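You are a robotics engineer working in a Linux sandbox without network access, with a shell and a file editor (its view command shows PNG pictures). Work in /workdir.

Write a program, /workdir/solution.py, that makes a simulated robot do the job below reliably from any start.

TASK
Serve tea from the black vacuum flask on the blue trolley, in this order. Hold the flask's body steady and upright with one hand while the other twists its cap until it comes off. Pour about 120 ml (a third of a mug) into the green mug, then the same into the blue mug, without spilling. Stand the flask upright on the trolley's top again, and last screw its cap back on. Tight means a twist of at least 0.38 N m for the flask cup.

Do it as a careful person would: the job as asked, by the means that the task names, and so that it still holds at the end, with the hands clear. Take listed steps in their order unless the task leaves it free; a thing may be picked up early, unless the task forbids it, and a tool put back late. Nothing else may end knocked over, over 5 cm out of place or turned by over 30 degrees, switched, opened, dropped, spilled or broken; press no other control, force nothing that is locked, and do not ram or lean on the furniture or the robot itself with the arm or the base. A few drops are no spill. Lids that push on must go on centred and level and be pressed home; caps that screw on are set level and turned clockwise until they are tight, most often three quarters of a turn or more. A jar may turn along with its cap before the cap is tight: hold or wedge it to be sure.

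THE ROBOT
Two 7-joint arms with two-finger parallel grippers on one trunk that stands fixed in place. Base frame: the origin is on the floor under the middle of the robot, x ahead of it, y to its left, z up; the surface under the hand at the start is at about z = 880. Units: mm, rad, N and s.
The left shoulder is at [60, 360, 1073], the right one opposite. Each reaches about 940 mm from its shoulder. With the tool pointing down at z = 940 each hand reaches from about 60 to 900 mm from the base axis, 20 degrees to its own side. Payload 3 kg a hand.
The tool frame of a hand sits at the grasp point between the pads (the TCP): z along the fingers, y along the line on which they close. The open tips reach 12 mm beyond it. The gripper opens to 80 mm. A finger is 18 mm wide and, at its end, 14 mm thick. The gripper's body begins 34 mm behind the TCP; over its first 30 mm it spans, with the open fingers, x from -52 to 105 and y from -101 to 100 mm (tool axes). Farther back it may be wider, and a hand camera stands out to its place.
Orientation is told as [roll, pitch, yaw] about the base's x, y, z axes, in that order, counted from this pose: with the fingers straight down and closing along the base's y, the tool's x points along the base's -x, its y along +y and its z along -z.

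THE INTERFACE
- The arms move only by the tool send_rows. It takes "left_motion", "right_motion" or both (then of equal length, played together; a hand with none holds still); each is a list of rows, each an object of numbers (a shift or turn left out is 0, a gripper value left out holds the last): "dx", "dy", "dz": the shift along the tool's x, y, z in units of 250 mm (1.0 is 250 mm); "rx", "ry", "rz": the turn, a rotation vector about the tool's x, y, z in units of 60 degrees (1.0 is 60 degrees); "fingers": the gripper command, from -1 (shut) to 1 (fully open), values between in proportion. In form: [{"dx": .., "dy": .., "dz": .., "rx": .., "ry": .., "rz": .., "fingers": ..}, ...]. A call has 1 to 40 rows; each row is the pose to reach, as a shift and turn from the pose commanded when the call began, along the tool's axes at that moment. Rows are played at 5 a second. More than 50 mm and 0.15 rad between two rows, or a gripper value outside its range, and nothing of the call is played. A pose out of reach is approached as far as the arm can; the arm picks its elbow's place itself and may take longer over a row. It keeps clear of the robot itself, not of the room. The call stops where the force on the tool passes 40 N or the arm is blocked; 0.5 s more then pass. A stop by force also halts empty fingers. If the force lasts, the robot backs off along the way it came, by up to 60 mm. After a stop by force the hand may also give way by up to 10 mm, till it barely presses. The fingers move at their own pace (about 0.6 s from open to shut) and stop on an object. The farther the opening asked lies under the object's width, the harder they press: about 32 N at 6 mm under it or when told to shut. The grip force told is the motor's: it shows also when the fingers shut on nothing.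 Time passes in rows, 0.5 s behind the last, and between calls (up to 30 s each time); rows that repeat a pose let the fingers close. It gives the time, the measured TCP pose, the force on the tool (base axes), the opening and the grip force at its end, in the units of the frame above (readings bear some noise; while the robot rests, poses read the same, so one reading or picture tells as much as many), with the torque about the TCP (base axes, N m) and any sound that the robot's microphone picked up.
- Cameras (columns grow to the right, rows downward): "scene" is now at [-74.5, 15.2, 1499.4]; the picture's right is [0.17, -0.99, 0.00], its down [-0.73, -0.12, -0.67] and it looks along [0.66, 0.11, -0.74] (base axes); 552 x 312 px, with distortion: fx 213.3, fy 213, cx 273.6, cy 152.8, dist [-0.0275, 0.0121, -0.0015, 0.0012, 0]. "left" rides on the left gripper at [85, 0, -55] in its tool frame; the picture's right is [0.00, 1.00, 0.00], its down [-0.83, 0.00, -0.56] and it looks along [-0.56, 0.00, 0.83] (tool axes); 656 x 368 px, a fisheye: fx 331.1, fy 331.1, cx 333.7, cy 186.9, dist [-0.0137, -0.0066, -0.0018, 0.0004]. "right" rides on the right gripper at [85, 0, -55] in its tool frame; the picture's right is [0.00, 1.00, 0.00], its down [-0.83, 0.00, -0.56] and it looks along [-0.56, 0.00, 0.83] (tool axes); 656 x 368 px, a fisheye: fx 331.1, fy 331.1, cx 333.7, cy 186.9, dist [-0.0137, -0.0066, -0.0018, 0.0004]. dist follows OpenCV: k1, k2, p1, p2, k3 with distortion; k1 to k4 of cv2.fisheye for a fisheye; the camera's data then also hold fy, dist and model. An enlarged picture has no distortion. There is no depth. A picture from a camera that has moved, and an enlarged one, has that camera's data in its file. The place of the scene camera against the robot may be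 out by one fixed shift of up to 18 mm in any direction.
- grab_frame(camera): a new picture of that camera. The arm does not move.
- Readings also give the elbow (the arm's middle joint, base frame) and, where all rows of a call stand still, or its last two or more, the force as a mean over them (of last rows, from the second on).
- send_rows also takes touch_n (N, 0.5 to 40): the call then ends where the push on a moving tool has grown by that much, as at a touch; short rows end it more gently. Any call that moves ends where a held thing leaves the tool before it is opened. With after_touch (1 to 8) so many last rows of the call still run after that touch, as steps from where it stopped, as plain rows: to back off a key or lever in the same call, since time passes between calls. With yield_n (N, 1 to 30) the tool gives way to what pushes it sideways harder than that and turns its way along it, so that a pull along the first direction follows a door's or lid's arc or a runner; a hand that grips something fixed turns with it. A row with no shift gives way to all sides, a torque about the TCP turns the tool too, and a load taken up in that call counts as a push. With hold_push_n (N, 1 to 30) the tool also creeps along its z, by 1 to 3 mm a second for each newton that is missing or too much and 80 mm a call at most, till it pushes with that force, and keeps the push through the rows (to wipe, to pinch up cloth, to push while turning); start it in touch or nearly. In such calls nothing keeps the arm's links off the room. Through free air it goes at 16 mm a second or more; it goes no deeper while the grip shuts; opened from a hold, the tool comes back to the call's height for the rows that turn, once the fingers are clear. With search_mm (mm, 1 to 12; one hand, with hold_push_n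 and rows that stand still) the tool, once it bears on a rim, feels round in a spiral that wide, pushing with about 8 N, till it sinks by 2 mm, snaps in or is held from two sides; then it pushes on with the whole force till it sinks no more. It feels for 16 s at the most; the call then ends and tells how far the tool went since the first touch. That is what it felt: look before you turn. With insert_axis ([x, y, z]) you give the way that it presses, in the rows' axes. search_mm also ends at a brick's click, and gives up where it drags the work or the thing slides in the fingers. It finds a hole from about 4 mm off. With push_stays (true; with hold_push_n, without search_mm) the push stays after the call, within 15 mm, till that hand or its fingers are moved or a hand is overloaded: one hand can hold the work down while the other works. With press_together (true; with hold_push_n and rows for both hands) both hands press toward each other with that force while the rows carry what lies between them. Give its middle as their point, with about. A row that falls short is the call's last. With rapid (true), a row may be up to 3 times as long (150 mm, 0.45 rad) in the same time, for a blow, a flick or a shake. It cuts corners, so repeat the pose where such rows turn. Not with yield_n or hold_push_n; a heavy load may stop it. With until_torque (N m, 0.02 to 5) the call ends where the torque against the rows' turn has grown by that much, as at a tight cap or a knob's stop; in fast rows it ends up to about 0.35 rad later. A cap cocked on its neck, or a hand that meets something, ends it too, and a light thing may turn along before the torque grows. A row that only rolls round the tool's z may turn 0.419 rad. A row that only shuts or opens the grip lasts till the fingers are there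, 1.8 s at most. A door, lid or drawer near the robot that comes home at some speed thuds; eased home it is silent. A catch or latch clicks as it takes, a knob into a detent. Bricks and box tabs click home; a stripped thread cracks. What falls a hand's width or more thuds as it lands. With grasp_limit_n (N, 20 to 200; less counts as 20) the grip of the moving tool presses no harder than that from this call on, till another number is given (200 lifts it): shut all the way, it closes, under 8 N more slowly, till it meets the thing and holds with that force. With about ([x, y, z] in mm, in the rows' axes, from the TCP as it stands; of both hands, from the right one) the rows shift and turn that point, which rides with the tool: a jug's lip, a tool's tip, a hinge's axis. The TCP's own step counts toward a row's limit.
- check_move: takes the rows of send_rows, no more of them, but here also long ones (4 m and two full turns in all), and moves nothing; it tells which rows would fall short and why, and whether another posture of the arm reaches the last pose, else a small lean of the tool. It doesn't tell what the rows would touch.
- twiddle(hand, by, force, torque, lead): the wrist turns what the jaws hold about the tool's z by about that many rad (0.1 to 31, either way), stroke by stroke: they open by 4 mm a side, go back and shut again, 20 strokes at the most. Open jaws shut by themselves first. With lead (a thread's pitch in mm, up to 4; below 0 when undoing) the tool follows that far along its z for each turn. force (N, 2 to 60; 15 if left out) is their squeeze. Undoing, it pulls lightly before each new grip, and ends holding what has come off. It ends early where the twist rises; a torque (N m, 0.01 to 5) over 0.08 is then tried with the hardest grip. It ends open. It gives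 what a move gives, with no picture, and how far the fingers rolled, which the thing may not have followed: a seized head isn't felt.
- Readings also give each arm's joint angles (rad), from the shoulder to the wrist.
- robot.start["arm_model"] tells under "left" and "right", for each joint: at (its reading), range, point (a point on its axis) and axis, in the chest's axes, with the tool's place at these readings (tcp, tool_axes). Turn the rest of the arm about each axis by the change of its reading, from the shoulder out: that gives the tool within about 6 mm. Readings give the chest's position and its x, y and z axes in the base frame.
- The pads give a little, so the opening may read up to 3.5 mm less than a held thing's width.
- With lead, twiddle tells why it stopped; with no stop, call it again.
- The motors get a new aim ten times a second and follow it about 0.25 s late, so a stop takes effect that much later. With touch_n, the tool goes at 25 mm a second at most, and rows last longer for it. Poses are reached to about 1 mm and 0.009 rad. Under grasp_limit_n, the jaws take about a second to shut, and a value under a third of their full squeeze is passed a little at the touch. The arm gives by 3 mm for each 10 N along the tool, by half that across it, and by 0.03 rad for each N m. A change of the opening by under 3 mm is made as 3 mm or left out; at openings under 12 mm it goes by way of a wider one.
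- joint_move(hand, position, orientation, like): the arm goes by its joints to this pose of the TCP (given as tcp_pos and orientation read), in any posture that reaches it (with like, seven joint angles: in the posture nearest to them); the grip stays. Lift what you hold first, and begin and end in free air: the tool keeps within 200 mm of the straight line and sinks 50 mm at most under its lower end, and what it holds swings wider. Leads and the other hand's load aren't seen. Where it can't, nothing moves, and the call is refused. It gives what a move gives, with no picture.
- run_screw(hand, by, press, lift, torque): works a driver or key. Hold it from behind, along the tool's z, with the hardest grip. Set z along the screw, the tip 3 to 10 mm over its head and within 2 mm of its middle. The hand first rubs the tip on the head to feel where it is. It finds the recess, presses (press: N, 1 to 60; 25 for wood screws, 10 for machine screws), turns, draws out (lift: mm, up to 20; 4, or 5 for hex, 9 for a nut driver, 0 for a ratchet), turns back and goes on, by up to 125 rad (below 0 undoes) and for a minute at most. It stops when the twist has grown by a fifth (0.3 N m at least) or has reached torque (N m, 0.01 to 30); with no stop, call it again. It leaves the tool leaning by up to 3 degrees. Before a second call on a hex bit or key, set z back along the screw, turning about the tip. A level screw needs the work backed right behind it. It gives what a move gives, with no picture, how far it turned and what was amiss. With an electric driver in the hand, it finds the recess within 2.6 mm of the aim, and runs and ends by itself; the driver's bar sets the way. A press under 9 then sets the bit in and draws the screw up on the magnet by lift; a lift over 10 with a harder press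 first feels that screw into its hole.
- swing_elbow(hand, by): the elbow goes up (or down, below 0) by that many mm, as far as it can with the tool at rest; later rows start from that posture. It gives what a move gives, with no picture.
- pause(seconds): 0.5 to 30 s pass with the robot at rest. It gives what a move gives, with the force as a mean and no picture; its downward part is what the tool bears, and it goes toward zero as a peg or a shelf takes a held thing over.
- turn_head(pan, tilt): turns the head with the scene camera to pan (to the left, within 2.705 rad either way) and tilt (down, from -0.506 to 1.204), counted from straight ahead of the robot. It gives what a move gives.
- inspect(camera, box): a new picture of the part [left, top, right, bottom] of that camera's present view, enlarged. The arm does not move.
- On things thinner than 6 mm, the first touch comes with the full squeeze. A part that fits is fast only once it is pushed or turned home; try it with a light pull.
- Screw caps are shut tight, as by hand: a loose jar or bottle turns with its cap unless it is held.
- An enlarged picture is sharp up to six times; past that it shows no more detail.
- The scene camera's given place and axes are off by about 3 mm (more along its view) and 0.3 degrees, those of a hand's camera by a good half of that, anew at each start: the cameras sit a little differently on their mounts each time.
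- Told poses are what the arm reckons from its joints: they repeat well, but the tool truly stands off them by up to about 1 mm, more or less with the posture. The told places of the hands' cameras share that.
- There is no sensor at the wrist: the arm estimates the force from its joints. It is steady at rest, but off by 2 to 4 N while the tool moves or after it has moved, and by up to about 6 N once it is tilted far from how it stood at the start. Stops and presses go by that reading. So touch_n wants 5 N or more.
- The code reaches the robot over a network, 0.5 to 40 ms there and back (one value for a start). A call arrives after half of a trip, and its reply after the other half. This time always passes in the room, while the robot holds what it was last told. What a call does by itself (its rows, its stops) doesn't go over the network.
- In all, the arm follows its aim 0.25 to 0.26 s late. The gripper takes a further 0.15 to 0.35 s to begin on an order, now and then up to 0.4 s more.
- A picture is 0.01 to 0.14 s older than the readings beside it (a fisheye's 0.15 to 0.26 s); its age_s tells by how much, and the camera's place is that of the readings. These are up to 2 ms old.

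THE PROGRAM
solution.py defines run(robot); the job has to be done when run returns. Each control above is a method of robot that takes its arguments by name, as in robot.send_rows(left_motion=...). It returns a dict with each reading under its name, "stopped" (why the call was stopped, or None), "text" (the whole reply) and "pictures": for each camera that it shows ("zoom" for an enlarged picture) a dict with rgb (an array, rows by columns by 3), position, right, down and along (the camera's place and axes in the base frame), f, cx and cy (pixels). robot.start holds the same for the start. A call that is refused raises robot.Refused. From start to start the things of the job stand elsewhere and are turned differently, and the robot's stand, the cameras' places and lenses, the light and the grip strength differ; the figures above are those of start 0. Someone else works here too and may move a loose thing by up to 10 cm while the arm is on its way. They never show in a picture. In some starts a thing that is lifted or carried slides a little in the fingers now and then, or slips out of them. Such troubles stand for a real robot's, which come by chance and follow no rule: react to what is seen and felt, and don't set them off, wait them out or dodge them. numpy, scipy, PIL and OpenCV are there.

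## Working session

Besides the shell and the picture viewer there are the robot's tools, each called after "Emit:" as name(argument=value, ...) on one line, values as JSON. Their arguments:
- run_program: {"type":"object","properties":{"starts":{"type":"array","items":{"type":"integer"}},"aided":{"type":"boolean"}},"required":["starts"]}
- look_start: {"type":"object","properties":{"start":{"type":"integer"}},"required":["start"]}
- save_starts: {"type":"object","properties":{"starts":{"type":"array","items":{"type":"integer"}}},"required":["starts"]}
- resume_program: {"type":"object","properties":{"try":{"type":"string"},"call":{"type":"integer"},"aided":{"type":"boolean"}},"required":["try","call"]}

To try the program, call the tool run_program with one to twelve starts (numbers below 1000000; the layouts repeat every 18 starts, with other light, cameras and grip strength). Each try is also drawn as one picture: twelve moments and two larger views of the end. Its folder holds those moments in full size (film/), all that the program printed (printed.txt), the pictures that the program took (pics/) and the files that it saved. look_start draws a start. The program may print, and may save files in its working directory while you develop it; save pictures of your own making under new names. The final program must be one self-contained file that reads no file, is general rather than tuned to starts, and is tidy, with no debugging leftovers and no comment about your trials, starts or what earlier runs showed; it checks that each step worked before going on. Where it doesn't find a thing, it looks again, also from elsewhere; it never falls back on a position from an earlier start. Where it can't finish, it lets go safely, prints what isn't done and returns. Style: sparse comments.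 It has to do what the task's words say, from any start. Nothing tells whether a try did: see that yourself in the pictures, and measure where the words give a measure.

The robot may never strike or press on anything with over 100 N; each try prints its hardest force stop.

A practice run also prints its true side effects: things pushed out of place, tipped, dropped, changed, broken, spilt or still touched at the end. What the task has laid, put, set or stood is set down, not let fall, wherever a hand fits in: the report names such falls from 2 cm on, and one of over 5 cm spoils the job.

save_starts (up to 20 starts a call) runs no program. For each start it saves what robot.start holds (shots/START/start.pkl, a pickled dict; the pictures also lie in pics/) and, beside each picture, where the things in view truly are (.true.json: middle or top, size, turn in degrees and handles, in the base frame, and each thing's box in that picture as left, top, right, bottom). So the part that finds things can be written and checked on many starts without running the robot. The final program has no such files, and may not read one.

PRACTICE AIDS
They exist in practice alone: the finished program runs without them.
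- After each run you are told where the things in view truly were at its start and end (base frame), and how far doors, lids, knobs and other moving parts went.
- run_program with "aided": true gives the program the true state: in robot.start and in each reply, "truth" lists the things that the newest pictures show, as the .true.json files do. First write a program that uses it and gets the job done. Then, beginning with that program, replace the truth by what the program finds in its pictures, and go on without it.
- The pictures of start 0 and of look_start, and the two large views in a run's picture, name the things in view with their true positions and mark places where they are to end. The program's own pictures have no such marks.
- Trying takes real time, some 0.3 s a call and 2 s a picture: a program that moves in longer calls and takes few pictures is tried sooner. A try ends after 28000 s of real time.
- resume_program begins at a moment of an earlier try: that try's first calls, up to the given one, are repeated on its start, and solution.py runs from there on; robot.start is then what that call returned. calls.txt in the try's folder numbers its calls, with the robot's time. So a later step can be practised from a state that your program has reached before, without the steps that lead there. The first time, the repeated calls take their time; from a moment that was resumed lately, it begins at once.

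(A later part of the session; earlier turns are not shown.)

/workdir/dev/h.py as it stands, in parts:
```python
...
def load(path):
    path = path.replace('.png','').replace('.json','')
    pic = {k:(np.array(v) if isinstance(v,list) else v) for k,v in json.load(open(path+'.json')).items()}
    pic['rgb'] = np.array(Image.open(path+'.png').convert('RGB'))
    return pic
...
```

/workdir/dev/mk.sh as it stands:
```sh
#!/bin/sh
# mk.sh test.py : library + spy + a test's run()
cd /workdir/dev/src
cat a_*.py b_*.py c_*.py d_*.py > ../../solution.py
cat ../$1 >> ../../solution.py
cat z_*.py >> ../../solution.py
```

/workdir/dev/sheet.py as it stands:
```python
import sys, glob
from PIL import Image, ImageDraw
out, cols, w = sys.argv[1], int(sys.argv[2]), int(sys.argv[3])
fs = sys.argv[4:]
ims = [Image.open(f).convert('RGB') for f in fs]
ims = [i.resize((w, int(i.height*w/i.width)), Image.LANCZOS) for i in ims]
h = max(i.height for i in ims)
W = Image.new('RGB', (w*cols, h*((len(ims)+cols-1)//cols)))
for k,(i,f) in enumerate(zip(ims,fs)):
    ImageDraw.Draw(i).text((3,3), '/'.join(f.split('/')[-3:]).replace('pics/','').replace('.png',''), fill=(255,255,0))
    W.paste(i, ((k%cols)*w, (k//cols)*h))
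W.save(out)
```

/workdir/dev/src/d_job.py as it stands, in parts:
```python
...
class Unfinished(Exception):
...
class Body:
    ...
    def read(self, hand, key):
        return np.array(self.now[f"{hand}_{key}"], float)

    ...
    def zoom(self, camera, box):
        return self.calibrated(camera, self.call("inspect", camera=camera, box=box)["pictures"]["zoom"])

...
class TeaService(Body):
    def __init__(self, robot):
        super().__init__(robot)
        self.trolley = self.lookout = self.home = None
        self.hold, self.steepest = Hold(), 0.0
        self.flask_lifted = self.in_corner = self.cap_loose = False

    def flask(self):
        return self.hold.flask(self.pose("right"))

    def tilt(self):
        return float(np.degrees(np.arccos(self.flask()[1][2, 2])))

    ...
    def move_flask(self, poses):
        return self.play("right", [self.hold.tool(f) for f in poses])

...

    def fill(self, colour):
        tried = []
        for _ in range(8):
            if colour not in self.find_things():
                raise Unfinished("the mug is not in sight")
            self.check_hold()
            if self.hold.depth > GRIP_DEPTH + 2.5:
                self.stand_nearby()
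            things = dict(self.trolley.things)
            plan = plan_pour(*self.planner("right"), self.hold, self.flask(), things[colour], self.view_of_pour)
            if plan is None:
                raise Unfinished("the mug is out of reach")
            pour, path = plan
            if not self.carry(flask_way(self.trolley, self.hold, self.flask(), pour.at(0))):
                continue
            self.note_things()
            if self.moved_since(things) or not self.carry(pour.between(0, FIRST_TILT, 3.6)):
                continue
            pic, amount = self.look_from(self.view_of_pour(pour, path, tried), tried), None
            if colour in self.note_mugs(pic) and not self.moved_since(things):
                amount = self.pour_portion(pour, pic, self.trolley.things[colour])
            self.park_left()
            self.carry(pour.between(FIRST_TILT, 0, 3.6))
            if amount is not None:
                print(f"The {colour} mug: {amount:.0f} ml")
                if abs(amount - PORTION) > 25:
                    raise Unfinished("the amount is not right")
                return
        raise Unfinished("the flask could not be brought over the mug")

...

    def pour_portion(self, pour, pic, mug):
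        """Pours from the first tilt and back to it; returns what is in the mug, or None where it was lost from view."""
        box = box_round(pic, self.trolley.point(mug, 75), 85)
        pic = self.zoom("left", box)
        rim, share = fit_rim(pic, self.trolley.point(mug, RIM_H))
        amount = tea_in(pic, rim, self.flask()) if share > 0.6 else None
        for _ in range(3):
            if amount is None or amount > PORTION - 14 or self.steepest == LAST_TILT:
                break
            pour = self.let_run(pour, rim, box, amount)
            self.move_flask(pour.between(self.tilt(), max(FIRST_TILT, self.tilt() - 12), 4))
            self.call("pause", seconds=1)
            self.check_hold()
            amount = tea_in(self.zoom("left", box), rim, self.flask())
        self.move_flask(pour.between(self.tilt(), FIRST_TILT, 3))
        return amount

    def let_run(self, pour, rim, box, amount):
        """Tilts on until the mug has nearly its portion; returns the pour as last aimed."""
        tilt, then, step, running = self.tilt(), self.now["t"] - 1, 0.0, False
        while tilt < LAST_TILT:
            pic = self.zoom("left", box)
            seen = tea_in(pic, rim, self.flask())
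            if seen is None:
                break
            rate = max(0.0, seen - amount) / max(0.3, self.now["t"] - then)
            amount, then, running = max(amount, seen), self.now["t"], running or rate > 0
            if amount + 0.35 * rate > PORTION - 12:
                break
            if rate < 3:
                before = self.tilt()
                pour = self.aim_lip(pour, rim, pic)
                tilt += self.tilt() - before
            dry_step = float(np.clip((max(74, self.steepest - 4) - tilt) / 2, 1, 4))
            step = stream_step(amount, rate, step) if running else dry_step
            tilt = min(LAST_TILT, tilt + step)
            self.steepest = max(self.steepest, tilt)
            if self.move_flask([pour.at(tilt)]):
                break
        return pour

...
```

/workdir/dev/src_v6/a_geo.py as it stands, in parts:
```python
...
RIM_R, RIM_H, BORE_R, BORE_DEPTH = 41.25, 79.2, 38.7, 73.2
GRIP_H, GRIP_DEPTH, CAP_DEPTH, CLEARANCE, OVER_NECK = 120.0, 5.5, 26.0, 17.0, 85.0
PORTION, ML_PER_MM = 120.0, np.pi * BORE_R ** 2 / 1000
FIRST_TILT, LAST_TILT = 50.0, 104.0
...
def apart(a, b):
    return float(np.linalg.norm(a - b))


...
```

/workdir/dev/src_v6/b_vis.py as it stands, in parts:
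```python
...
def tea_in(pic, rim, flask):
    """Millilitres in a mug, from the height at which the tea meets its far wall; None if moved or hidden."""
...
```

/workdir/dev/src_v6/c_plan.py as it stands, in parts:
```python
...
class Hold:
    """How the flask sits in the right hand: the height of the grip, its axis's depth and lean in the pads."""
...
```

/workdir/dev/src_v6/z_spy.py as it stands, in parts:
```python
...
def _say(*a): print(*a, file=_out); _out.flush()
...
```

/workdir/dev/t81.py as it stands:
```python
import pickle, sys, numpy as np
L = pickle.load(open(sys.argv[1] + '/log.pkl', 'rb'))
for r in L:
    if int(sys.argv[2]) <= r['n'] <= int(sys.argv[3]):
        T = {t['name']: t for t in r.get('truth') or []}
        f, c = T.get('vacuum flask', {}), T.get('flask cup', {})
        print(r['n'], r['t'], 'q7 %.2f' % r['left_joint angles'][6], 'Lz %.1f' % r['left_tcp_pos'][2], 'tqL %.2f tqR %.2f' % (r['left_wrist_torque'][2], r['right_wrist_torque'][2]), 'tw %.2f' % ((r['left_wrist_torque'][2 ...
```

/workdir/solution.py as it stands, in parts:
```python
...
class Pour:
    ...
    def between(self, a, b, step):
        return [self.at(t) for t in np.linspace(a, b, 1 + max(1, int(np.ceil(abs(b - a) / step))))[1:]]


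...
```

```bash
cd /workdir/dev; cat > t87.py <<'EOF'
from h import *
P = pickle.load(open('profiles.pkl', 'rb'))
depths = np.arange(86, 8, -0.25)
def old(prof):
    red, _, blue = prof.T
    tint = red - blue - np.percentile(red - blue, 15)
    brown = np.cumsum(np.clip(tint - 0.25, -0.1, 0.1))
    if brown.max() < 0.5: return 0.0
    first = max(0, int(brown.argmax()) - 8)
    line = depths[first + gaussian_filter1d(blue, 2, order=1)[first:first + 40].argmax()]
    return max(1.0, float(BORE_DEPTH - line) * ML_PER_MM)
if __name__ == '__main__':
    empties, fulls = [], []
    for d, rim, rows in P:
        v = np.array([old(p) for _, p in rows])
        drop = (np.maximum.accumulate(v) - v).max()
        if drop > 10: print(d[14:-5], rows[0][0], 'drop', round(drop), np.round(v[v.nonzero()[0][0]:]).astype(int))
        k0 = v.nonzero()[0][0] if v.any() else len(v)
        empties += [(d, f, p) for f, p in rows[:max(1, k0 - 1)]]
        if v[-1] > 80: fulls.append((d, rows[-1][0], rows[-1][1], v[-1]))
    def stats(p, upto):
        red, green, blue = p.T
        tint = red - blue - np.percentile(red - blue, 15)
        dark = np.percentile(blue, 85) - blue
        sel = depths > upto
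        return tint[sel], dark[sel]
    E = np.array([[np.percentile(x, 90) for x in stats(p, 30)] for _, _, p in empties])
    print('empty: tint/dark (90th pct over depth)', np.percentile(E, [0, 5, 50, 95, 99, 100], axis=0).T)
    F = np.array([[np.median(x) for x in stats(p, BORE_DEPTH - v / ML_PER_MM)] for _, _, p, v in fulls])
    print('full: tint/dark (median)', np.percentile(F, [0, 1, 5, 50, 95, 100], axis=0).T)
    for k in np.argsort(F[:, 0])[:6]: print('low tint', fulls[k][0][14:], fulls[k][1], F[k])
    for k in np.argsort(F[:, 1])[:6]: print('low dark', fulls[k][0][14:], fulls[k][1], F[k])
    for k in np.argsort(-E[:, 1])[:60:10]: print('dark empty', empties[k][0][14:], empties[k][1], E[k])
    for k in np.argsort(-E[:, 0])[:60:10]: print('tint empty', empties[k][0][14:], empties[k][1], E[k])
    for d, rim, rows in P:
        if '037_start125' in d and rows[0][0] < '2':
            for f, p in rows:
                if f[:3] in ('124', '187', '190', '207', '212', '245'):
                    print(f); print(' tint', (p[:, 0] - p[:, 2] - np.percentile(p[:, 0] - p[:, 2], 15))[::12]); print(' blue', p[::12, 2])
EOF
python3 t87.py
```

```text
037_start125 123_zoom.png drop 116 [  1  22  44  50  57  69  87 100 106 116   0   0   0   0   0   0   0   0   0   0 133 140]
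empty: tint/dark (90th pct over depth) [[0.01 0.01 0.02 0.06 0.14 0.16]
 [0.31 0.43 0.61 0.82 0.89 0.94]]
full: tint/dark (median) [[0.3  0.32 0.36 0.5  0.76 0.91]
 [1.15 1.22 1.31 1.54 2.01 2.12]]
low tint 026_start35/pics 209_zoom.png [0.3  1.32]
low tint 037_start122/pics 200_zoom.png [0.31 1.3 ]
low tint 030_start107/pics 209_zoom.png [0.34 1.35]
low tint 030_start110/pics 237_zoom.png [0.34 1.39]
low tint 022_start31/pics 168_zoom.png [0.34 1.33]
low tint 037_start120/pics 204_zoom.png [0.34 1.37]
low dark 037_start125/pics 394_zoom.png [0.43 1.15]
low dark 026_start17/pics 354_zoom.png [0.5  1.22]
low dark 015_start5/pics 265_zoom.png [0.43 1.23]
low dark 022_start20/pics 180_zoom.png [0.4  1.24]
low dark 022_start25/pics 272_zoom.png [0.38 1.26]
low dark 030_start106/pics 236_zoom.png [0.4  1.28]
dark empty 015_start3/pics 113_zoom.png [0.02 0.94]
dark empty 026_start3/pics 173_zoom.png [0.02 0.91]
dark empty 022_start22/pics 136_zoom.png [0.01 0.9 ]
dark empty 026_start3/pics 142_zoom.png [0.02 0.89]
dark empty 022_start22/pics 123_zoom.png [0.01 0.88]
dark empty 026_start3/pics 135_zoom.png [0.02 0.86]
tint empty 037_start119/pics 160_zoom.png [0.16 0.51]
tint empty 037_start119/pics 129_zoom.png [0.15 0.52]
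tint empty 022_start23/pics 109_zoom.png [0.14 0.72]
tint empty 022_start23/pics 102_zoom.png [0.14 0.75]
tint empty 031_start117/pics 272_zoom.png [0.12 0.31]
tint empty 015_start8/pics 156_zoom.png [0.1  0.37]
124_zoom.png
 tint [ 0.01  0.02  0.    0.01  0.01  0.01  0.01  0.02  0.01  0.01  0.    0.01  0.01  0.01  0.01  0.01  0.01  0.01  0.01  0.01  0.   -0.   -0.    0.    0.    0.  ]
 blue [4.4  4.4  4.41 4.42 4.41 4.46 4.48 4.49 4.51 4.54 4.61 4.62 4.63 4.65 4.68 4.71 4.73 4.77 4.81 4.84 4.88 4.91 4.93 4.96 5.02 5.03]
187_zoom.png
 tint [ 0.62  0.58  0.62  0.6   0.53  0.16  0.04  0.08  0.09  0.08  0.06  0.04  0.03  0.09  0.05  0.02  0.    0.01  0.    0.    0.   -0.    0.   -0.   -0.   -0.01]
 blue [3.77 3.79 3.77 3.81 3.92 4.4  4.51 4.49 4.48 4.43 4.48 4.52 4.57 4.57 4.63 4.69 4.73 4.77 4.8  4.82 4.85 4.91 4.94 4.96 4.99 5.01]
190_zoom.png
 tint [ 0.62  0.61  0.64  0.62  0.66  0.61  0.26  0.04  0.1   0.1   0.09  0.07  0.06  0.02  0.01  0.01 -0.    0.02  0.03  0.01 -0.01 -0.    0.01  0.   -0.01 -0.01]
 blue [3.61 3.66 3.61 3.58 3.6  3.64 4.15 4.41 4.35 4.37 4.43 4.48 4.5  4.58 4.64 4.67 4.7  4.71 4.75 4.78 4.82 4.85 4.88 4.92 4.96 4.97]
207_zoom.png
 tint [ 0.37  0.32  0.33  0.31  0.31  0.3   0.35  0.42  0.4   0.43  0.5   0.51  0.46  0.06  0.02  0.04  0.02  0.01  0.    0.01  0.    0.   -0.   -0.   -0.   -0.01]
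 blue [3.66 3.66 3.67 3.66 3.71 3.75 3.69 3.58 3.61 3.59 3.65 3.65 3.72 4.47 4.59 4.61 4.65 4.71 4.73 4.76 4.82 4.91 4.93 4.96 4.98 5.01]
212_zoom.png
 tint [ 0.26  0.25  0.23  0.2   0.19  0.17  0.24  0.28  0.29  0.32  0.31  0.27  0.2   0.02  0.01  0.01  0.02  0.01  0.01  0.    0.    0.   -0.   -0.   -0.   -0.01]
 blue [3.67 3.67 3.67 3.67 3.65 3.63 3.61 3.6  3.6  3.64 3.7  3.84 3.96 4.08 4.55 4.59 4.63 4.67 4.72 4.77 4.82 4.88 4.92 4.95 4.97 4.98]
245_zoom.png
 tint [ 0.42  0.4   0.38  0.34  0.32  0.34  0.38  0.43  0.45  0.5   0.56  0.62  0.63  0.54  0.15  0.01  0.01  0.01  0.    0.01  0.    0.   -0.01 -0.    0.    0.  ]
 blue [3.71 3.71 3.7  3.71 3.72 3.68 3.66 3.63 3.63 3.62 3.61 3.62 3.71 3.79 4.16 4.68 4.73 4.77 4.82 4.86 4.93 4.98 5.03 5.05 5.07 5.09]
```

```bash
cd /workdir/dev; cat > t88.py <<'EOF'
from t87 import *
def new(prof, a, thr):
    red, _, blue = prof.T
    shade = red - (1 + a) * blue
    brown = np.cumsum(np.clip(shade - np.percentile(shade, 15) - thr, -0.1, 0.1))
    if brown.max() < 0.5: return 0.0
    first = max(0, int(brown.argmax()) - 8)
    line = depths[first + gaussian_filter1d(blue, 2, order=1)[first:first + 40].argmax()]
    return max(1.0, float(BORE_DEPTH - line) * ML_PER_MM)
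if __name__ == '__main__':
  ref = []
  for d, rim, rows in P:
    v = np.array([old(p) for _, p in rows])
    if '037_start125' in d and rows[0][0] < '2': v[(v == 0) & (np.maximum.accumulate(v) > 0)] = np.nan
    ref.append(v)
  for a in (0, 0.2, 0.3, 0.4, 0.5, 0.7, 1.0):
    line = []
    for thr in np.arange(0.1, 1.5, 0.05):
        bad = 0; false = 0
        for (d, rim, rows), v in zip(P, ref):
            w = np.array([new(p, a, thr) for _, p in rows])
            k0 = np.nan_to_num(v).nonzero()[0]; k0 = k0[0] if len(k0) else len(v)
            false += (w[:max(1, k0 - 1)] > 0).sum()
            v2 = np.where(np.isnan(v), 125, v)
            bad += ((np.abs(w - v2) > 8) & (v2 > 20)).sum()
        if false + bad < 40: line.append(f'{thr:.2f}:{false}/{bad}')
    print(a, ' '.join(line))
EOF
time python3 t88.py
```

```text
0 0.15:0/1 0.20:0/0 0.25:0/10 0.30:0/14 0.35:0/23
0.2 0.25:21/6 0.30:0/1 0.35:0/0 0.40:0/0 0.45:0/0 0.50:0/11 0.55:0/15 0.60:0/27
0.3 0.30:23/10 0.35:6/1 0.40:0/1 0.45:0/1 0.50:0/0 0.55:0/0 0.60:0/6 0.65:0/14 0.70:0/19 0.75:0/37
0.4 0.40:18/2 0.45:0/1 0.50:0/1 0.55:0/1 0.60:0/0 0.65:0/0 0.70:0/2 0.75:0/11 0.80:0/16 0.85:0/29
0.5 0.50:5/1 0.55:0/1 0.60:0/1 0.65:0/1 0.70:0/0 0.75:0/0 0.80:0/0 0.85:0/9 0.90:0/16 0.95:0/21 1.00:0/39
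0.7 0.65:7/1 0.70:0/1 0.75:0/1 0.80:0/1 0.85:0/1 0.90:0/0 0.95:0/0 1.00:0/0 1.05:0/2 1.10:0/11 1.15:0/16 1.20:0/28 1.25:0/38
1.0 0.90:18/1 0.95:0/1 1.00:0/1 1.05:0/1 1.10:0/1 1.15:0/1 1.20:0/0 1.25:0/0 1.30:0/0 1.35:0/0 1.40:0/3 1.45:0/10
real	0m44.801s
user	0m44.937s
sys	0m0.056s
```

```bash
cd /workdir/dev; cat > t89.py <<'EOF'
from t87 import *
from multiprocessing import Pool
def new(prof, a, thr):
    red, _, blue = prof.T
    shade = red - (1 + a) * blue
    brown = np.cumsum(np.r_[0, np.clip(shade - np.percentile(shade, 15) - thr, -0.1, 0.1)])
    brown -= np.minimum.accumulate(brown)
    if brown.max() < 0.5: return 0.0
    first = max(0, int(brown.argmax()) - 9)
    line = depths[first + gaussian_filter1d(blue, 2, order=1)[first:first + 40].argmax()]
    return max(1.0, float(BORE_DEPTH - line) * ML_PER_MM)
ref = []
for d, rim, rows in P:
    v = np.array([old(p) for _, p in rows])
    if '037_start125' in d and rows[0][0] < '2': v[(v == 0) & (np.maximum.accumulate(v) > 0)] = np.nan
    ref.append(v)
def score(a, thr, show=False):
    bad = false = 0
    for (d, rim, rows), v in zip(P, ref):
        w = np.array([new(p, a, thr) for _, p in rows])
        k0 = np.nan_to_num(v).nonzero()[0]; k0 = k0[0] if len(k0) else len(v)
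        false += (w[:max(1, k0 - 1)] > 0).sum()
        v2 = np.where(np.isnan(v), 125, v)
        b = (np.abs(w - v2) > 8) & ((v2 > 20) | (w > 20)); bad += b.sum()
        if show and b.any(): print(d[14:], [rows[k][0] for k in b.nonzero()[0]], '\n ', np.round(v[max(0, k0 - 2):]), '\n ', np.round(w[max(0, k0 - 2):]))
    return false, bad
def row(a):
    r = [(thr, *score(a, thr)) for thr in np.arange(0.1, 1.6, 0.05)]
    return a, ' '.join(f'{t:.2f}:{f}/{b}' for t, f, b in r if f + b < 40)
if __name__ == '__main__':
    for r in Pool(6).map(row, (0, 0.3, 0.5, 0.7, 1.0, 1.3)): print(*r)
    score(0.5, 0.65, True)
    def step(p):
        b = gaussian_filter1d(p[:, 2], 2); return (b[16:] - b[:-16]).max()
    E, F = [], []
    for (d, rim, rows), v in zip(P, ref):
        k0 = np.nan_to_num(v).nonzero()[0]; k0 = k0[0] if len(k0) else len(v)
        E += [step(p) for _, p in rows[:max(1, k0 - 1)]]
        F += [step(p) for (_, p), x in zip(rows, v) if not x < 20]
    print('step empty', np.percentile(E, [50, 95, 99, 100]), 'tea', np.percentile(F, [0, 0.2, 1, 5, 50]))
EOF
time python3 t89.py
```

```text
0 0.15:18/21 0.20:1/2 0.25:1/7 0.30:1/16 0.35:0/22
0.3 0.35:7/10 0.40:1/2 0.45:0/1 0.50:0/0 0.55:0/0 0.60:0/4 0.65:0/12 0.70:0/19 0.75:0/37
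0.5 0.50:6/8 0.55:0/2 0.60:0/1 0.65:0/1 0.70:0/0 0.75:0/0 0.80:0/0 0.85:0/8 0.90:0/15 0.95:0/21 1.00:0/39
0.7 0.65:13/15 0.70:0/2 0.75:0/2 0.80:0/1 0.85:0/1 0.90:0/0 0.95:0/0 1.00:0/0 1.05:0/2 1.10:0/11 1.15:0/16 1.20:0/28 1.25:0/38
1.0 0.95:1/3 1.00:0/2 1.05:0/1 1.10:0/1 1.15:0/1 1.20:0/0 1.25:0/0 1.30:0/0 1.35:0/0 1.40:0/3 1.45:0/10 1.50:0/17 1.55:0/27
1.3 1.20:7/9 1.25:0/2 1.30:0/2 1.35:0/1 1.40:0/1 1.45:0/1 1.50:0/0 1.55:0/0
026_start40/pics ['176_zoom.png'] 
  [  0.   0.   8.  17.  29.  49.  61.  74.  83.  84.  92. 101. 110. 121.] 
  [  0.   0.   8.  17.  40.  49.  61.  74.  83.  84.  92. 101. 110. 121.]
step empty [0.11 0.17 0.19 0.22] tea [0.36 0.38 0.47 0.54 0.96]
real	0m23.292s
user	0m45.311s
sys	0m0.088s
```

```bash
cd /workdir; python3 - <<'EOF'
p='dev/src/b_vis.py'; s=open(p).read()
old='''    tint = red - blue - np.percentile(red - blue, 15)
    brown = np.cumsum(np.clip(tint - 0.25, -0.1, 0.1))
    if brown.max() < 0.5:
'''
new='''    shade = red - 1.5 * blue  # Tea is both redder and darker than the wall; reflections can take either away.
    brown = np.cumsum(np.clip(shade - np.percentile(shade, 15) - 0.7, -0.1, 0.1))
    brown -= np.minimum.accumulate(brown)
    if brown.max() < 0.5:
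'''
assert old in s; s=s.replace(old,new); open(p,'w').write(s)

p='dev/src/d_job.py'; s=open(p).read()
def sub(old, new):
    global s
    assert s.count(old) == 1, old
    s = s.replace(old, new)
sub('''        self.hold, self.steepest = Hold(), 0.0
''', '''        self.hold, self.steepest, self.levels = Hold(), 0.0, []
''')
sub('''    def fill(self, colour):
        tried = []
''', '''    def fill(self, colour):
        tried, self.levels = [], [0.0]
''')
sub('''    def pour_portion(self, pour, pic, mug):
''', '''    def level(self, pic, rim):
        """What is in the mug, or None; a reading far under the two before it is taken as not seen."""
        seen = tea_in(pic, rim, self.flask())
        if seen is None or seen < min(self.levels[-2:]) - 20:
            return None
        self.levels.append(seen)
        return seen

    def pour_portion(self, pour, pic, mug):
''')
sub('amount = tea_in(pic, rim, self.flask()) if share', 'amount = self.level(pic, rim) if share')
sub('amount = tea_in(self.zoom("left", box), rim, self.flask())', 'amount = self.level(self.zoom("left", box), rim)')
sub('''            seen = tea_in(pic, rim, self.flask())
            if seen is None:
                break
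''', '''            seen = self.level(pic, rim)
            if seen is None:
                break
''')
open(p,'w').write(s)
EOF
grep -n "tea_in" dev/src/*.py; cd dev; sed -i 's/^jobs = .*/jobs = [("037", s) for s in range(118, 130)] + [("030", s) for s in range(100, 112)]/' t83.py; python3 t83.py | cut -c1-80; python3 t85.py 037 125 0 | grep zoom | awk '{printf "%.0f ", $4}'
```

```text
dev/src/b_vis.py:314:def tea_in(pic, rim, flask):
dev/src/d_job.py:691:        seen = tea_in(pic, rim, self.flask())
start mug printed | close log, close halfway, close shrunk log | far log, far ha
118 green   121   122   123   104   102   117 []
118 blue    124   123   125   102   106   123 []
119 green   124   124   125   119   110   251 []
119 blue    121   121   122   102    89   115 []
120 green   124   123   125   117   105   120 [('430_left.png', 0, 28)]
120 blue    119   117   120   108   110   120 []
121 green   126   127   128   112   113   127 []
121 blue    119   117   117   109   112   121 []
122 green   122   121   122   109    92   118 []
122 blue    120   120   120   103   109   120 []
123 green   115   116   117   110    99   121 [('371_left.png', 0, 30)]
123 blue    116   116   117   100    97   114 []
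124 green   123   123   124   114   112   143 []
124 blue    121   121   122   109   113   122 []
125 green   140   140   141   128   131   142 []
125 blue    116   117   118   100   108   118 []
126 green   119   119   120   101    99   116 []
126 blue    120   120   120   100   100   117 []
127 green   129   129   130   110   118   157 []
127 blue    117   119   120    97    77   110 []
128 green   123   123   125   106   108   123 []
128 blue    119   119   120   103   nan   nan []
129 green   116   117   118    92   101   118 [('414_left.png', 0, 29)]
129 blue    120   121   121   102   106   120 []
100 green   127   129   129   120    84   115 []
100 blue    119   119   119   104    98   114 []
101 green   127   124   125   115   109   125 []
101 blue    120   121   121   104    97   111 [('410_left.png', 301, 30)]
102 green   120   120   120   103    96   115 []
102 blue    120   120   121   112   104   120 []
103 green   119   119   120    96   102   119 []
103 blue    116   116   118   103   105   120 []
104 green   122   121   122   107    87   116 []
104 blue    122   123   123   115   110   121 []
105 green   127   124   127   101   106   121 [('380_left.png', 0, 31)]
105 blue    120   119   120    99   102   117 []
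106 green   127   127   127   112   116   128 [('445_left.png', 0, 29)]
106 blue    123   124   125   113   119   128 []
107 green   126   126   127   113   106   123 [('438_left.png', 0, 29)]
107 blue    117   117   118   103   106   117 []
108 green   122   122   124   103    88   116 []
108 blue    123   126   127   116   101   122 []
109 green   122   122   123   122   103   118 []
109 blue    122   121   121   106    91   117 []
110 green   127   127   128   120   107   120 []
110 blue    121   124   126   120   nan   nan []
111 green   126   124   126   108   118   128 [('431_left.png', 0, 28)]
111 blue    127   128   129   119   112   128 []
median [121.5  120.92 122.1  107.39 105.43 119.75] min [115.   116.22 116.69  91
0 0 0 0 0 0 0 0 0 0 0 0 0 0 0 0 0 0 0 0 0 1 24 43 50 57 70 86 101 104 117 129 129 129 130 129 129 129 129 129 129 133 140 
```

```bash
cd /workdir; cat > dev/e17.py <<'EOF'


_tea, _eyes = tea_in, []
def tea_in(pic, rim, flask):
    """Misreads as empty from the first view of each mug once the level passes a mark."""
    v = _tea(pic, rim, flask)
    first = next((e for e in _eyes if apart(e[0], rim) < 30), None)
    if first is None:
        first = (rim, pic["position"], 60 if not _eyes else 112); _eyes.append(first)
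    bad = v is not None and v > first[2] and apart(first[1], pic["position"]) < 10
    _say(f'      tea {v} {"MISREAD" if bad else ""}') if v else None
    return 0.0 if bad else v
EOF
dev/mk.sh e17.py; python3 - <<'EOF'
import os, re, glob
for s in range(118, 130):
    d = f'/workdir/runs/037_start{s}'
    calls = [l.split() for l in open(d + '/calls.txt')]
    pics = sorted((f for f in os.listdir(d + '/pics') if f.endswith('.png') and not f.startswith('000')), key=lambda f: int(f.split('_')[0]))
    seq = ''.join({'left': 'L', 'right': 'r', 'scene': 'S', 'zoom': 'z'}[f[4:-4]] for f in pics)
    seq = re.sub(r'(?:z+r+){4,}z+r+z+', '<pour>', seq); seq = re.sub(r'r{4,}', 'r*', seq)
    print(s, seq)
EOF
python3 dev/sheet.py /tmp/end37.png 4 470 runs/037_start*/film/11_*.png
```

```text
118 SLzzLSzLrrrLr*LrrLLzLzr*Lzr*L<pour>r*Lzr*Lzr*L<pour>r*Lzr*LzrrLzLzr
119 SLzzLSzLrrrLLzLzr*Lzr*L<pour>r*Lzr*Lzr*L<pour>r*Lzr*LzrrLzLzr
120 SLzzLSzLrrrLLzLzr*Lzr*L<pour>r*Lzr*Lzr*L<pour>r*Lzr*LzrrLzLzr
121 SLzzLSzLrrrLLzLzr*Lzr*L<pour>r*Lzr*Lzr*L<pour>r*Lzr*LzrrLzLzr
122 SLzzLSzLrrrLLzLzr*Lzr*L<pour>r*Lzr*Lzr*L<pour>r*Lzr*LzrrLzLzr
123 SLzzLSzLrrrLLzLzr*Lzr*L<pour>r*Lzr*Lzr*L<pour>r*Lzr*LzrrLzLzr
124 SLzzLSzLrrrLr*LrrLLzLzr*Lzr*L<pour>r*Lzr*Lzr*L<pour>r*Lzr*LzrrLzLzr
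125 SLzzLSzLrrrLLzLzr*Lzr*L<pour>r*Lzr*Lzr*L<pour>r*Lzr*LzrrLzLzr
126 SLzzLSzLrrrLr*LrrLLzLzr*Lzr*L<pour>r*Lzr*Lzr*L<pour>r*Lzr*LzrrLzLzr
127 SLzzLSzLrrrLLzLzr*Lzr*L<pour>r*Lzr*Lzr*L<pour>r*Lzr*LzrrLzLzr
128 SLzzLSzLrrrLLzLzr*Lzr*L<pour>r*Lzr*Lzr*L<pour>r*Lzr*LzrrLzLzr
129 SLzzLSzLrrrLLzLzr*Lzr*L<pour>r*Lzr*Lzr*L<pour>r*Lzr*LzrrLzLzr
```

Emit:
run_program(starts=[125,2,13,16], aided=true)

```text
start 125: the program ran to its end; ended at 462 s after 713 calls; force stops 0; side effects: none; picture: runs/038_start125/film.png
truly, at the start (base frame, mm): vacuum flask middle [481.0, -98.0, 1002.0], turned 144.0 degrees; enamel mug middle [481.0, 76.0, 923.0], turned 57.0 degrees; enamel mug middle [799.0, 168.0, 923.0], turned -82.0 degrees; hoist trolley top top [600.0, 30.0, 883.0], turned 90.0 degrees; flask cup middle [481.0, -98.0, 1102.0], turned 144.0 degrees
truly, at the end (base frame, mm): vacuum flask middle [480.0, -98.0, 1002.0], turned 141.0 degrees; enamel mug middle [481.0, 76.0, 923.0], turned 57.0 degrees; enamel mug middle [799.0, 168.0, 923.0], turned -82.0 degrees; hoist trolley top top [600.0, 30.0, 883.0], turned 90.0 degrees; flask cup middle [480.0, -98.0, 1102.0], turned -106.0 degrees
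The green mug: 112 ml
The blue mug: 116 ml
Cap: turned 341 degrees, up to 0.63 N m
Tea is served.

start 2: the program ran to its end; ended at 466 s after 719 calls; force stops 0; side effects: none; picture: runs/038_start2/film.png
truly, at the start (base frame, mm): vacuum flask middle [377.0, -89.0, 1002.0], turned -31.0 degrees; enamel mug middle [547.0, 7.0, 923.0], turned 28.0 degrees; enamel mug middle [512.0, -194.0, 923.0], turned -78.0 degrees; hoist trolley top top [550.0, -70.0, 883.0], turned 90.0 degrees; flask cup middle [377.0, -89.0, 1102.0], turned -31.0 degrees
truly, at the end (base frame, mm): vacuum flask middle [338.0, -89.0, 1002.0], turned -38.0 degrees; enamel mug middle [547.0, 7.0, 923.0], turned 28.0 degrees; enamel mug middle [512.0, -194.0, 923.0], turned -78.0 degrees; hoist trolley top top [550.0, -70.0, 883.0], turned 90.0 degrees; flask cup middle [338.0, -89.0, 1102.0], turned 175.0 degrees
The green mug: 114 ml
The blue mug: 124 ml
Cap: turned 356 degrees, up to 0.64 N m
Tea is served.

start 13: the program ran to its end; ended at 508 s after 791 calls; force stops 0; side effects: none; picture: runs/038_start13/film.png
truly, at the start (base frame, mm): vacuum flask middle [556.0, -123.0, 1002.0], turned 86.0 degrees; enamel mug middle [379.0, 114.0, 923.0], turned -44.0 degrees; enamel mug middle [719.0, 205.0, 923.0], turned -169.0 degrees; hoist trolley top top [600.0, 30.0, 883.0], turned 90.0 degrees; flask cup middle [556.0, -123.0, 1102.0], turned 86.0 degrees
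truly, at the end (base frame, mm): vacuum flask middle [554.0, -121.0, 1002.0], turned 89.0 degrees; enamel mug middle [379.0, 114.0, 923.0], turned -44.0 degrees; enamel mug middle [719.0, 205.0, 923.0], turned -169.0 degrees; hoist trolley top top [600.0, 30.0, 883.0], turned 90.0 degrees; flask cup middle [554.0, -121.0, 1102.0], turned 18.0 degrees
The green mug: 116 ml
The blue mug: 123 ml
Cap: turned 341 degrees, up to 0.69 N m
Tea is served.

start 16: the program ran to its end; ended at 677 s after 1026 calls; force stops 0; side effects: none; picture: runs/038_start16/film.png
truly, at the start (base frame, mm): vacuum flask middle [538.0, -232.0, 1002.0], turned 10.0 degrees; enamel mug middle [333.0, -23.0, 923.0], turned 4.0 degrees; enamel mug middle [720.0, 97.0, 923.0], turned 5.0 degrees; hoist trolley top top [550.0, -70.0, 883.0], turned 90.0 degrees; flask cup middle [538.0, -232.0, 1102.0], turned 10.0 degrees
truly, at the end (base frame, mm): vacuum flask middle [498.0, -191.0, 1002.0], turned 12.0 degrees; enamel mug middle [333.0, -23.0, 923.0], turned 4.0 degrees; enamel mug middle [720.0, 97.0, 923.0], turned 5.0 degrees; hoist trolley top top [550.0, -70.0, 883.0], turned 90.0 degrees; flask cup middle [498.0, -191.0, 1102.0], turned 111.0 degrees
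The green mug: 117 ml
Could not pour into the blue mug: the flask could not be brought over the mug
Cap: turned 351 degrees, up to 0.95 N m
Not done: pour into the blue mug
```

View /tmp/end37.png

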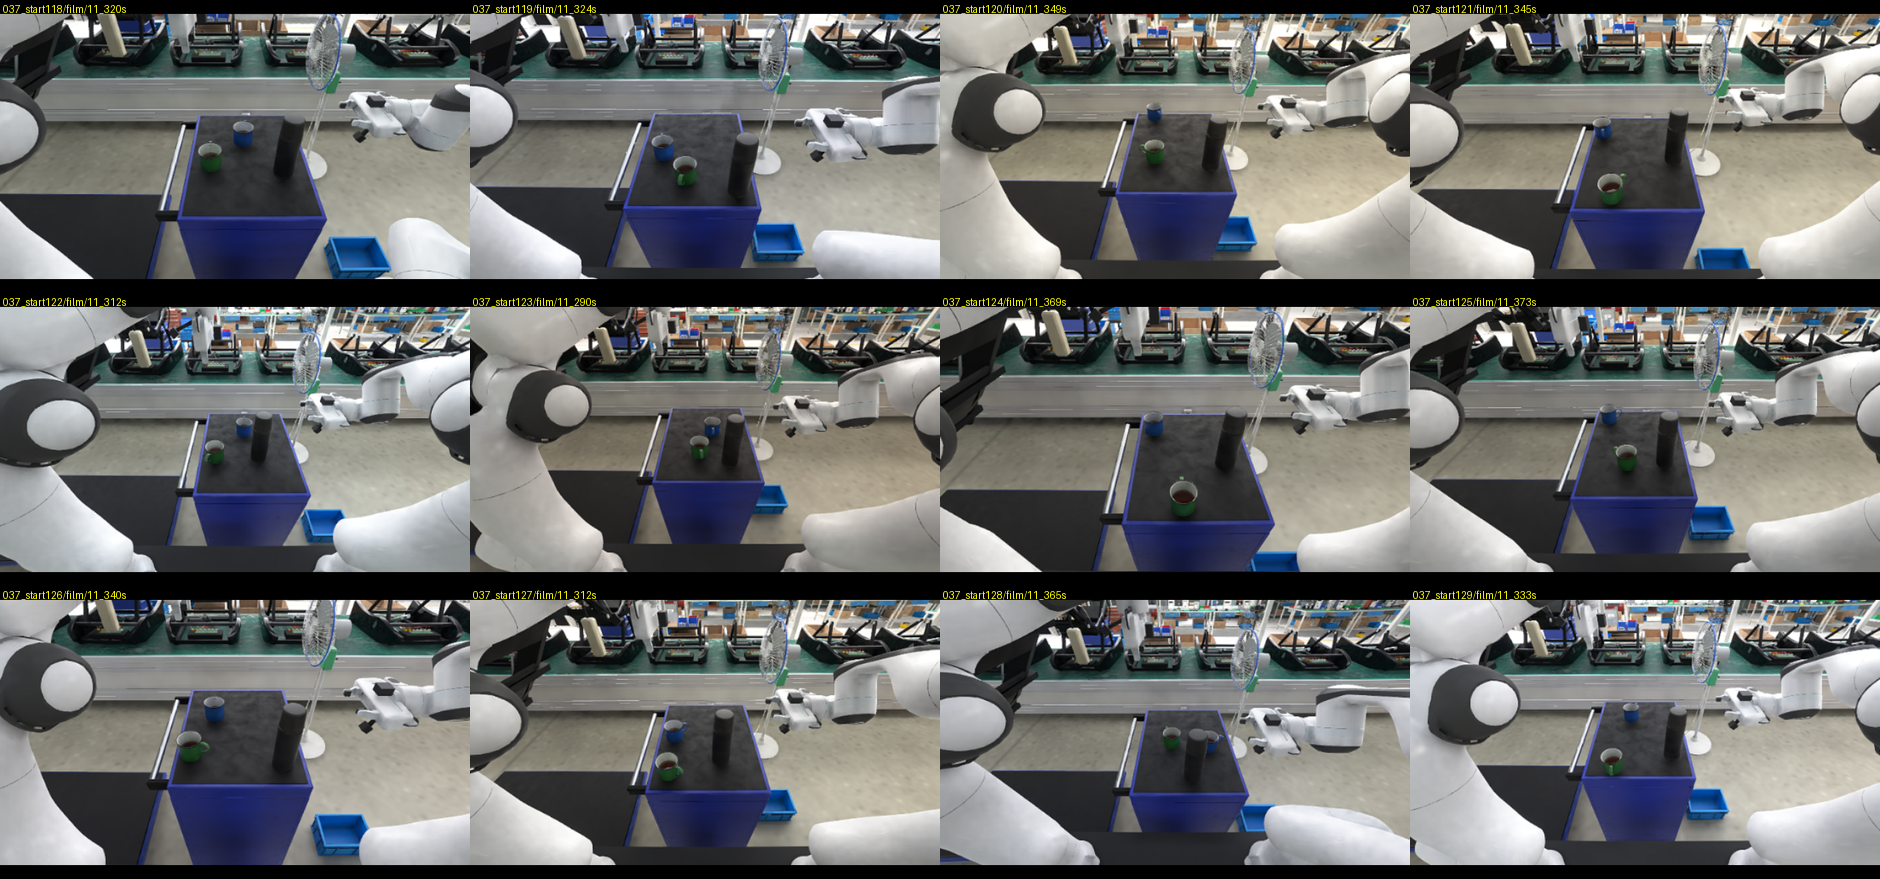

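```bash
cd /workdir; grep -E "plan_view|plan_pour|tea |> fill|pour_portion|! |> stand_nearby" runs/038_start16/dev.txt | cut -c1-150 | sed -n '/> fill/,$p' | awk '/> fill/{n++} n==2' | head -80; python3 dev/t81.py runs/038_start16 1005 1026 | cut -c1-170
```

```text
#491 t=282.2 > fill
   #495 t=283.2 plan_view = (-1.57, ([ 700.47  191.23 1220.4 ], ..))
   #495 t=283.2 plan_view = (-1.57, ([ 700.47  191.23 1220.4 ], ..))
   #495 t=283.2 plan_view = (-0.35, ([ 551.97  150.85 1322.17], ..))
   #495 t=283.2 plan_pour = (Pour[ 80. -30.], ..)
   #552 t=320.4 plan_view = (-0.35, ([ 551.97  150.85 1322.17], ..))
#555 t=324.4 > pour_portion
      tea 12.703856133658238 
      tea 25.64296886238421 
      tea 37.40579861577145 
      tea 51.52119431983615 
      tea 65.63659002390084 
      tea 75.04685382661064 
      tea 79.75198572796553 
      tea 87.9859665553366 
      tea 100.92507928406258 
      tea 107.98277713609492 
      tea 119.74560688948216 MISREAD
   #647 t=367.5 plan_view = (-0.35, ([ 551.83  151.02 1322.17], ..))
   #647 t=367.5 plan_pour = (Pour[ 80. -30.], ..)
   #666 t=379.6 plan_view = (-0.35, ([ 551.83  151.02 1322.17], ..))
#669 t=383.7 > pour_portion
      tea 119.74560688948216 MISREAD
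   #690 t=396.0 plan_view = (-0.35, ([ 552.02  150.98 1322.17], ..))
   #690 t=396.0 plan_pour = (Pour[ 80. -30.], ..)
   #709 t=409.0 plan_view = (-0.35, ([ 552.02  150.98 1322.17], ..))
#712 t=413.0 > pour_portion
      tea 118.56932391414344 MISREAD
   #733 t=425.9 plan_view = (-0.35, ([ 552.11  150.99 1322.17], ..))
   #733 t=425.9 plan_pour = (Pour[ 80. -30.], ..)
   #754 t=439.6 plan_view = (-0.35, ([ 552.11  150.99 1322.17], ..))
#757 t=443.6 > pour_portion
      tea 118.56932391414344 MISREAD
   #778 t=456.4 plan_view = (-0.35, ([ 552.12  150.82 1322.17], ..))
   #778 t=456.4 plan_pour = (Pour[ 80. -30.], ..)
   #797 t=468.4 plan_view = (-0.35, ([ 552.12  150.82 1322.17], ..))
#800 t=472.4 > pour_portion
      tea 118.56932391414344 MISREAD
   #821 t=485.0 plan_view = (-0.35, ([ 552.16  150.97 1322.17], ..))
   #821 t=485.0 plan_pour = (Pour[ 80. -30.], ..)
   #842 t=498.4 plan_view = (-0.35, ([ 552.16  150.97 1322.17], ..))
#845 t=502.4 > pour_portion
      tea 118.56932391414344 MISREAD
   #866 t=515.1 plan_view = (-0.35, ([ 551.96  151.11 1322.17], ..))
   #866 t=515.1 plan_pour = (Pour[ 80. -30.], ..)
   #885 t=527.5 plan_view = (-0.35, ([ 551.96  151.11 1322.17], ..))
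#888 t=531.6 > pour_portion
      tea 118.56932391414344 MISREAD
   #909 t=544.8 plan_view = (-0.35, ([ 552.03  150.86 1322.17], ..))
   #909 t=544.8 plan_pour = (Pour[ 80. -30.], ..)
   #928 t=558.4 plan_view = (-0.35, ([ 552.03  150.86 1322.17], ..))
#931 t=562.5 > pour_portion
      tea 118.56932391414344 MISREAD
#948 ! fill Unfinished('the flask could not be brought over the mug')
1005 647.7 q7 1.16 Lz 1110.2 tqL -0.05 tqR -0.56 tw 0.26 FL [0.9, -0.6, 0.7] o 79.9 71.0 yaw 13.0 -116.0 cz 1103.0 
1006 649.5 q7 1.16 Lz 1110.4 tqL -0.04 tqR -0.58 tw 0.27 FL [0.5, -0.1, 1.2] o 71.0 71.0 yaw 13.0 -116.0 cz 1103.0 
1007 654.9 q7 -0.75 Lz 1109.6 tqL -0.36 tqR 0.02 tw -0.19 FL [-0.4, 0.6, 0.7] o 71.0 71.0 yaw 13.0 130.0 cz 1102.0 stopped in row 21 (left hand): the torque grew by 
1008 655.9 q7 -0.78 Lz 1109.6 tqL 0.33 tqR -0.63 tw 0.48 FL [0.4, -0.1, 0.4] o 71.0 71.0 yaw 12.0 129.0 cz 1102.0 
1009 656.8 q7 -0.82 Lz 1109.5 tqL 0.38 tqR -0.74 tw 0.56 FL [-0.1, -0.4, 1.1] o 71.0 71.0 yaw 12.0 126.0 cz 1102.0 
1010 657.7 q7 -0.85 Lz 1109.5 tqL 0.41 tqR -0.68 tw 0.55 FL [-0.1, -0.1, 0.8] o 71.0 71.0 yaw 12.0 124.0 cz 1102.0 
1011 658.7 q7 -0.89 Lz 1109.5 tqL 0.35 tqR -0.72 tw 0.53 FL [1.0, -0.3, 1.2] o 71.0 71.0 yaw 12.0 122.0 cz 1102.0 
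1012 659.6 q7 -0.93 Lz 1109.5 tqL 0.50 tqR -0.79 tw 0.65 FL [-0.1, 0.3, 1.0] o 71.0 71.0 yaw 11.0 120.0 cz 1102.0 
1013 660.5 q7 -0.97 Lz 1109.4 tqL 0.62 tqR -0.88 tw 0.75 FL [0.0, 0.1, 1.4] o 71.0 71.0 yaw 11.0 117.0 cz 1102.0 
1014 661.5 q7 -1.01 Lz 1109.4 tqL 0.66 tqR -0.77 tw 0.72 FL [-0.2, 0.2, 1.3] o 71.0 71.0 yaw 11.0 115.0 cz 1102.0 
1015 662.4 q7 -1.04 Lz 1109.4 tqL 0.65 tqR -0.93 tw 0.79 FL [0.3, -0.7, 0.5] o 71.0 71.0 yaw 11.0 113.0 cz 1102.0 
1016 663.3 q7 -1.09 Lz 1109.4 tqL 0.63 tqR -0.82 tw 0.72 FL [0.5, -0.3, 0.6] o 71.0 71.0 yaw 11.0 110.0 cz 1102.0 
1017 664.3 q7 -1.11 Lz 1109.2 tqL 1.16 tqR -1.34 tw 1.25 FL [0.6, -0.2, 0.3] o 71.0 71.0 yaw 10.0 109.0 cz 1102.0 
1018 665.4 q7 -1.15 Lz 1109.4 tqL -0.02 tqR -0.16 tw 0.07 FL [0.3, 0.4, 0.5] o 79.9 71.0 yaw 12.0 111.0 cz 1102.0 
1019 666.8 q7 -1.15 Lz 1153.9 tqL -0.11 tqR -0.20 tw 0.05 FL [1.7, -0.4, 0.2] o 79.9 71.0 yaw 12.0 111.0 cz 1102.0 
1020 667.8 q7 -1.13 Lz 1192.4 tqL -0.07 tqR -0.33 tw 0.13 FL [0.0, -0.2, 1.0] o 79.9 71.0 yaw 12.0 111.0 cz 1102.0 
1021 670.0 q7 -1.02 Lz 1342.6 tqL 0.00 tqR -0.28 tw 0.14 FL [0.2, -0.6, 0.0] o 79.9 71.0 yaw 12.0 111.0 cz 1102.0 
1022 671.1 q7 -1.02 Lz 1342.5 tqL 0.01 tqR -0.28 tw 0.15 FL [0.8, 0.1, -0.3] o 79.9 79.9 yaw 12.0 111.0 cz 1102.0 
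1023 673.8 q7 -1.02 Lz 1342.5 tqL 0.01 tqR -0.37 tw 0.19 FL [0.7, 0.3, -0.2] o 79.9 79.9 yaw 12.0 111.0 cz 1102.0 
1024 674.9 q7 -1.02 Lz 1342.4 tqL 0.01 tqR -0.39 tw 0.20 FL [0.8, 0.2, -0.3] o 79.9 79.9 yaw 12.0 111.0 cz 1102.0 
1026 676.8 q7 -1.02 Lz 1342.4 tqL 0.00 tqR -0.26 tw 0.13 FL [0.9, 1.0, 0.7] o 79.9 79.9 yaw 12.0 111.0 cz 1102.0 
```

```bash
cd /workdir; python3 - <<'EOF'
p='dev/src/d_job.py'; s=open(p).read()
def sub(old, new):
    global s
    assert s.count(old) == 1, old
    s = s.replace(old, new)
sub('''        self.move_flask(pour.between(self.tilt(), FIRST_TILT, 3))
        return amount
''', '''        self.move_flask(pour.between(self.tilt(), FIRST_TILT, 3))
        return self.levels[-1] if self.levels[-1] > ENOUGH else amount
''')
sub('amount > PORTION - 14 or', 'amount > ENOUGH or')
sub('raise Unfinished("the flask could not be brought over the mug")', 'raise Unfinished("the flask could not be brought over the mug, or the tea not be seen")')
open(p,'w').write(s)
p='dev/src/a_geo.py'; s=open(p).read()
sub('PORTION, ML_PER_MM = 120.0, np.pi', 'PORTION, ENOUGH, ML_PER_MM = 120.0, 106.0, np.pi')
open(p,'w').write(s)
EOF
sed -n '/def fill/,/^    # The end/p' dev/src/d_job.py; dev/build.sh; cp solution.py dev/final_v7.py; rm -rf dev/src_v7; cp -r dev/src dev/src_v7; md5sum solution.py
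```

```text
    def fill(self, colour):
        tried, self.levels = [], [0.0]
        for _ in range(8):
            if colour not in self.find_things():
                raise Unfinished("the mug is not in sight")
            self.check_hold()
            if self.hold.depth > GRIP_DEPTH + 2.5:
                self.stand_nearby()
            things = dict(self.trolley.things)
            plan = plan_pour(*self.planner("right"), self.hold, self.flask(), things[colour], self.view_of_pour)
            if plan is None:
                raise Unfinished("the mug is out of reach")
            pour, path = plan
            if not self.carry(flask_way(self.trolley, self.hold, self.flask(), pour.at(0))):
                continue
            self.note_things()
            if self.moved_since(things) or not self.carry(pour.between(0, FIRST_TILT, 3.6)):
                continue
            pic, amount = self.look_from(self.view_of_pour(pour, path, tried), tried), None
            if colour in self.note_mugs(pic) and not self.moved_since(things):
                amount = self.pour_portion(pour, pic, self.trolley.things[colour])
            self.park_left()
            self.carry(pour.between(FIRST_TILT, 0, 3.6))
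            if amount is not None:
                print(f"The {colour} mug: {amount:.0f} ml")
                if abs(amount - PORTION) > 25:
                    raise Unfinished("the amount is not right")
                return
        raise Unfinished("the flask could not be brought over the mug, or the tea not be seen")

    def aim_lip(self, pour, rim, pic):
        """The pour set right for how the flask now sits in the hand."""
        slide = flask_slide(pic, self.flask()) if self.check_hold() else None
        if slide is not None and abs(slide) > 6:
            self.hold = self.hold.slid(-0.6 * slide)
        return Pour(self.trolley, self.hold, rim[:2], pour.bearing, pour.hand_side)

    def level(self, pic, rim):
        """What is in the mug, or None; a reading far under the two before it is taken as not seen."""
        seen = tea_in(pic, rim, self.flask())
        if seen is None or seen < min(self.levels[-2:]) - 20:
            return None
        self.levels.append(seen)
        return seen

    def pour_portion(self, pour, pic, mug):
        """Pours from the first tilt and back to it; returns what is in the mug, or None where it was lost from view."""
        box = box_round(pic, self.trolley.point(mug, 75), 85)
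        pic = self.zoom("left", box)
        rim, share = fit_rim(pic, self.trolley.point(mug, RIM_H))
        amount = self.level(pic, rim) if share > 0.6 else None
        for _ in range(3):
            if amount is None or amount > ENOUGH or self.steepest == LAST_TILT:
                break
            pour = self.let_run(pour, rim, box, amount)
            self.move_flask(pour.between(self.tilt(), max(FIRST_TILT, self.tilt() - 12), 4))
            self.call("pause", seconds=1)
            self.check_hold()
            amount = self.level(self.zoom("left", box), rim)
        self.move_flask(pour.between(self.tilt(), FIRST_TILT, 3))
        return self.levels[-1] if self.levels[-1] > ENOUGH else amount

    def let_run(self, pour, rim, box, amount):
        """Tilts on until the mug has nearly its portion; returns the pour as last aimed."""
        tilt, then, step, running = self.tilt(), self.now["t"] - 1, 0.0, False
        while tilt < LAST_TILT:
            pic = self.zoom("left", box)
            seen = self.level(pic, rim)
            if seen is None:
                break
            rate = max(0.0, seen - amount) / max(0.3, self.now["t"] - then)
            amount, then, running = max(amount, seen), self.now["t"], running or rate > 0
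            if amount + 0.35 * rate > PORTION - 12:
                break
            if rate < 3:
                before = self.tilt()
                pour = self.aim_lip(pour, rim, pic)
                tilt += self.tilt() - before
            dry_step = float(np.clip((max(74, self.steepest - 4) - tilt) / 2, 1, 4))
            step = stream_step(amount, rate, step) if running else dry_step
            tilt = min(LAST_TILT, tilt + step)
            self.steepest = max(self.steepest, tilt)
            if self.move_flask([pour.at(tilt)]):
                break
        return pour

    # The end
1607 solution.py
98df58ddde9698eb8210a247d0e498be  solution.py
```

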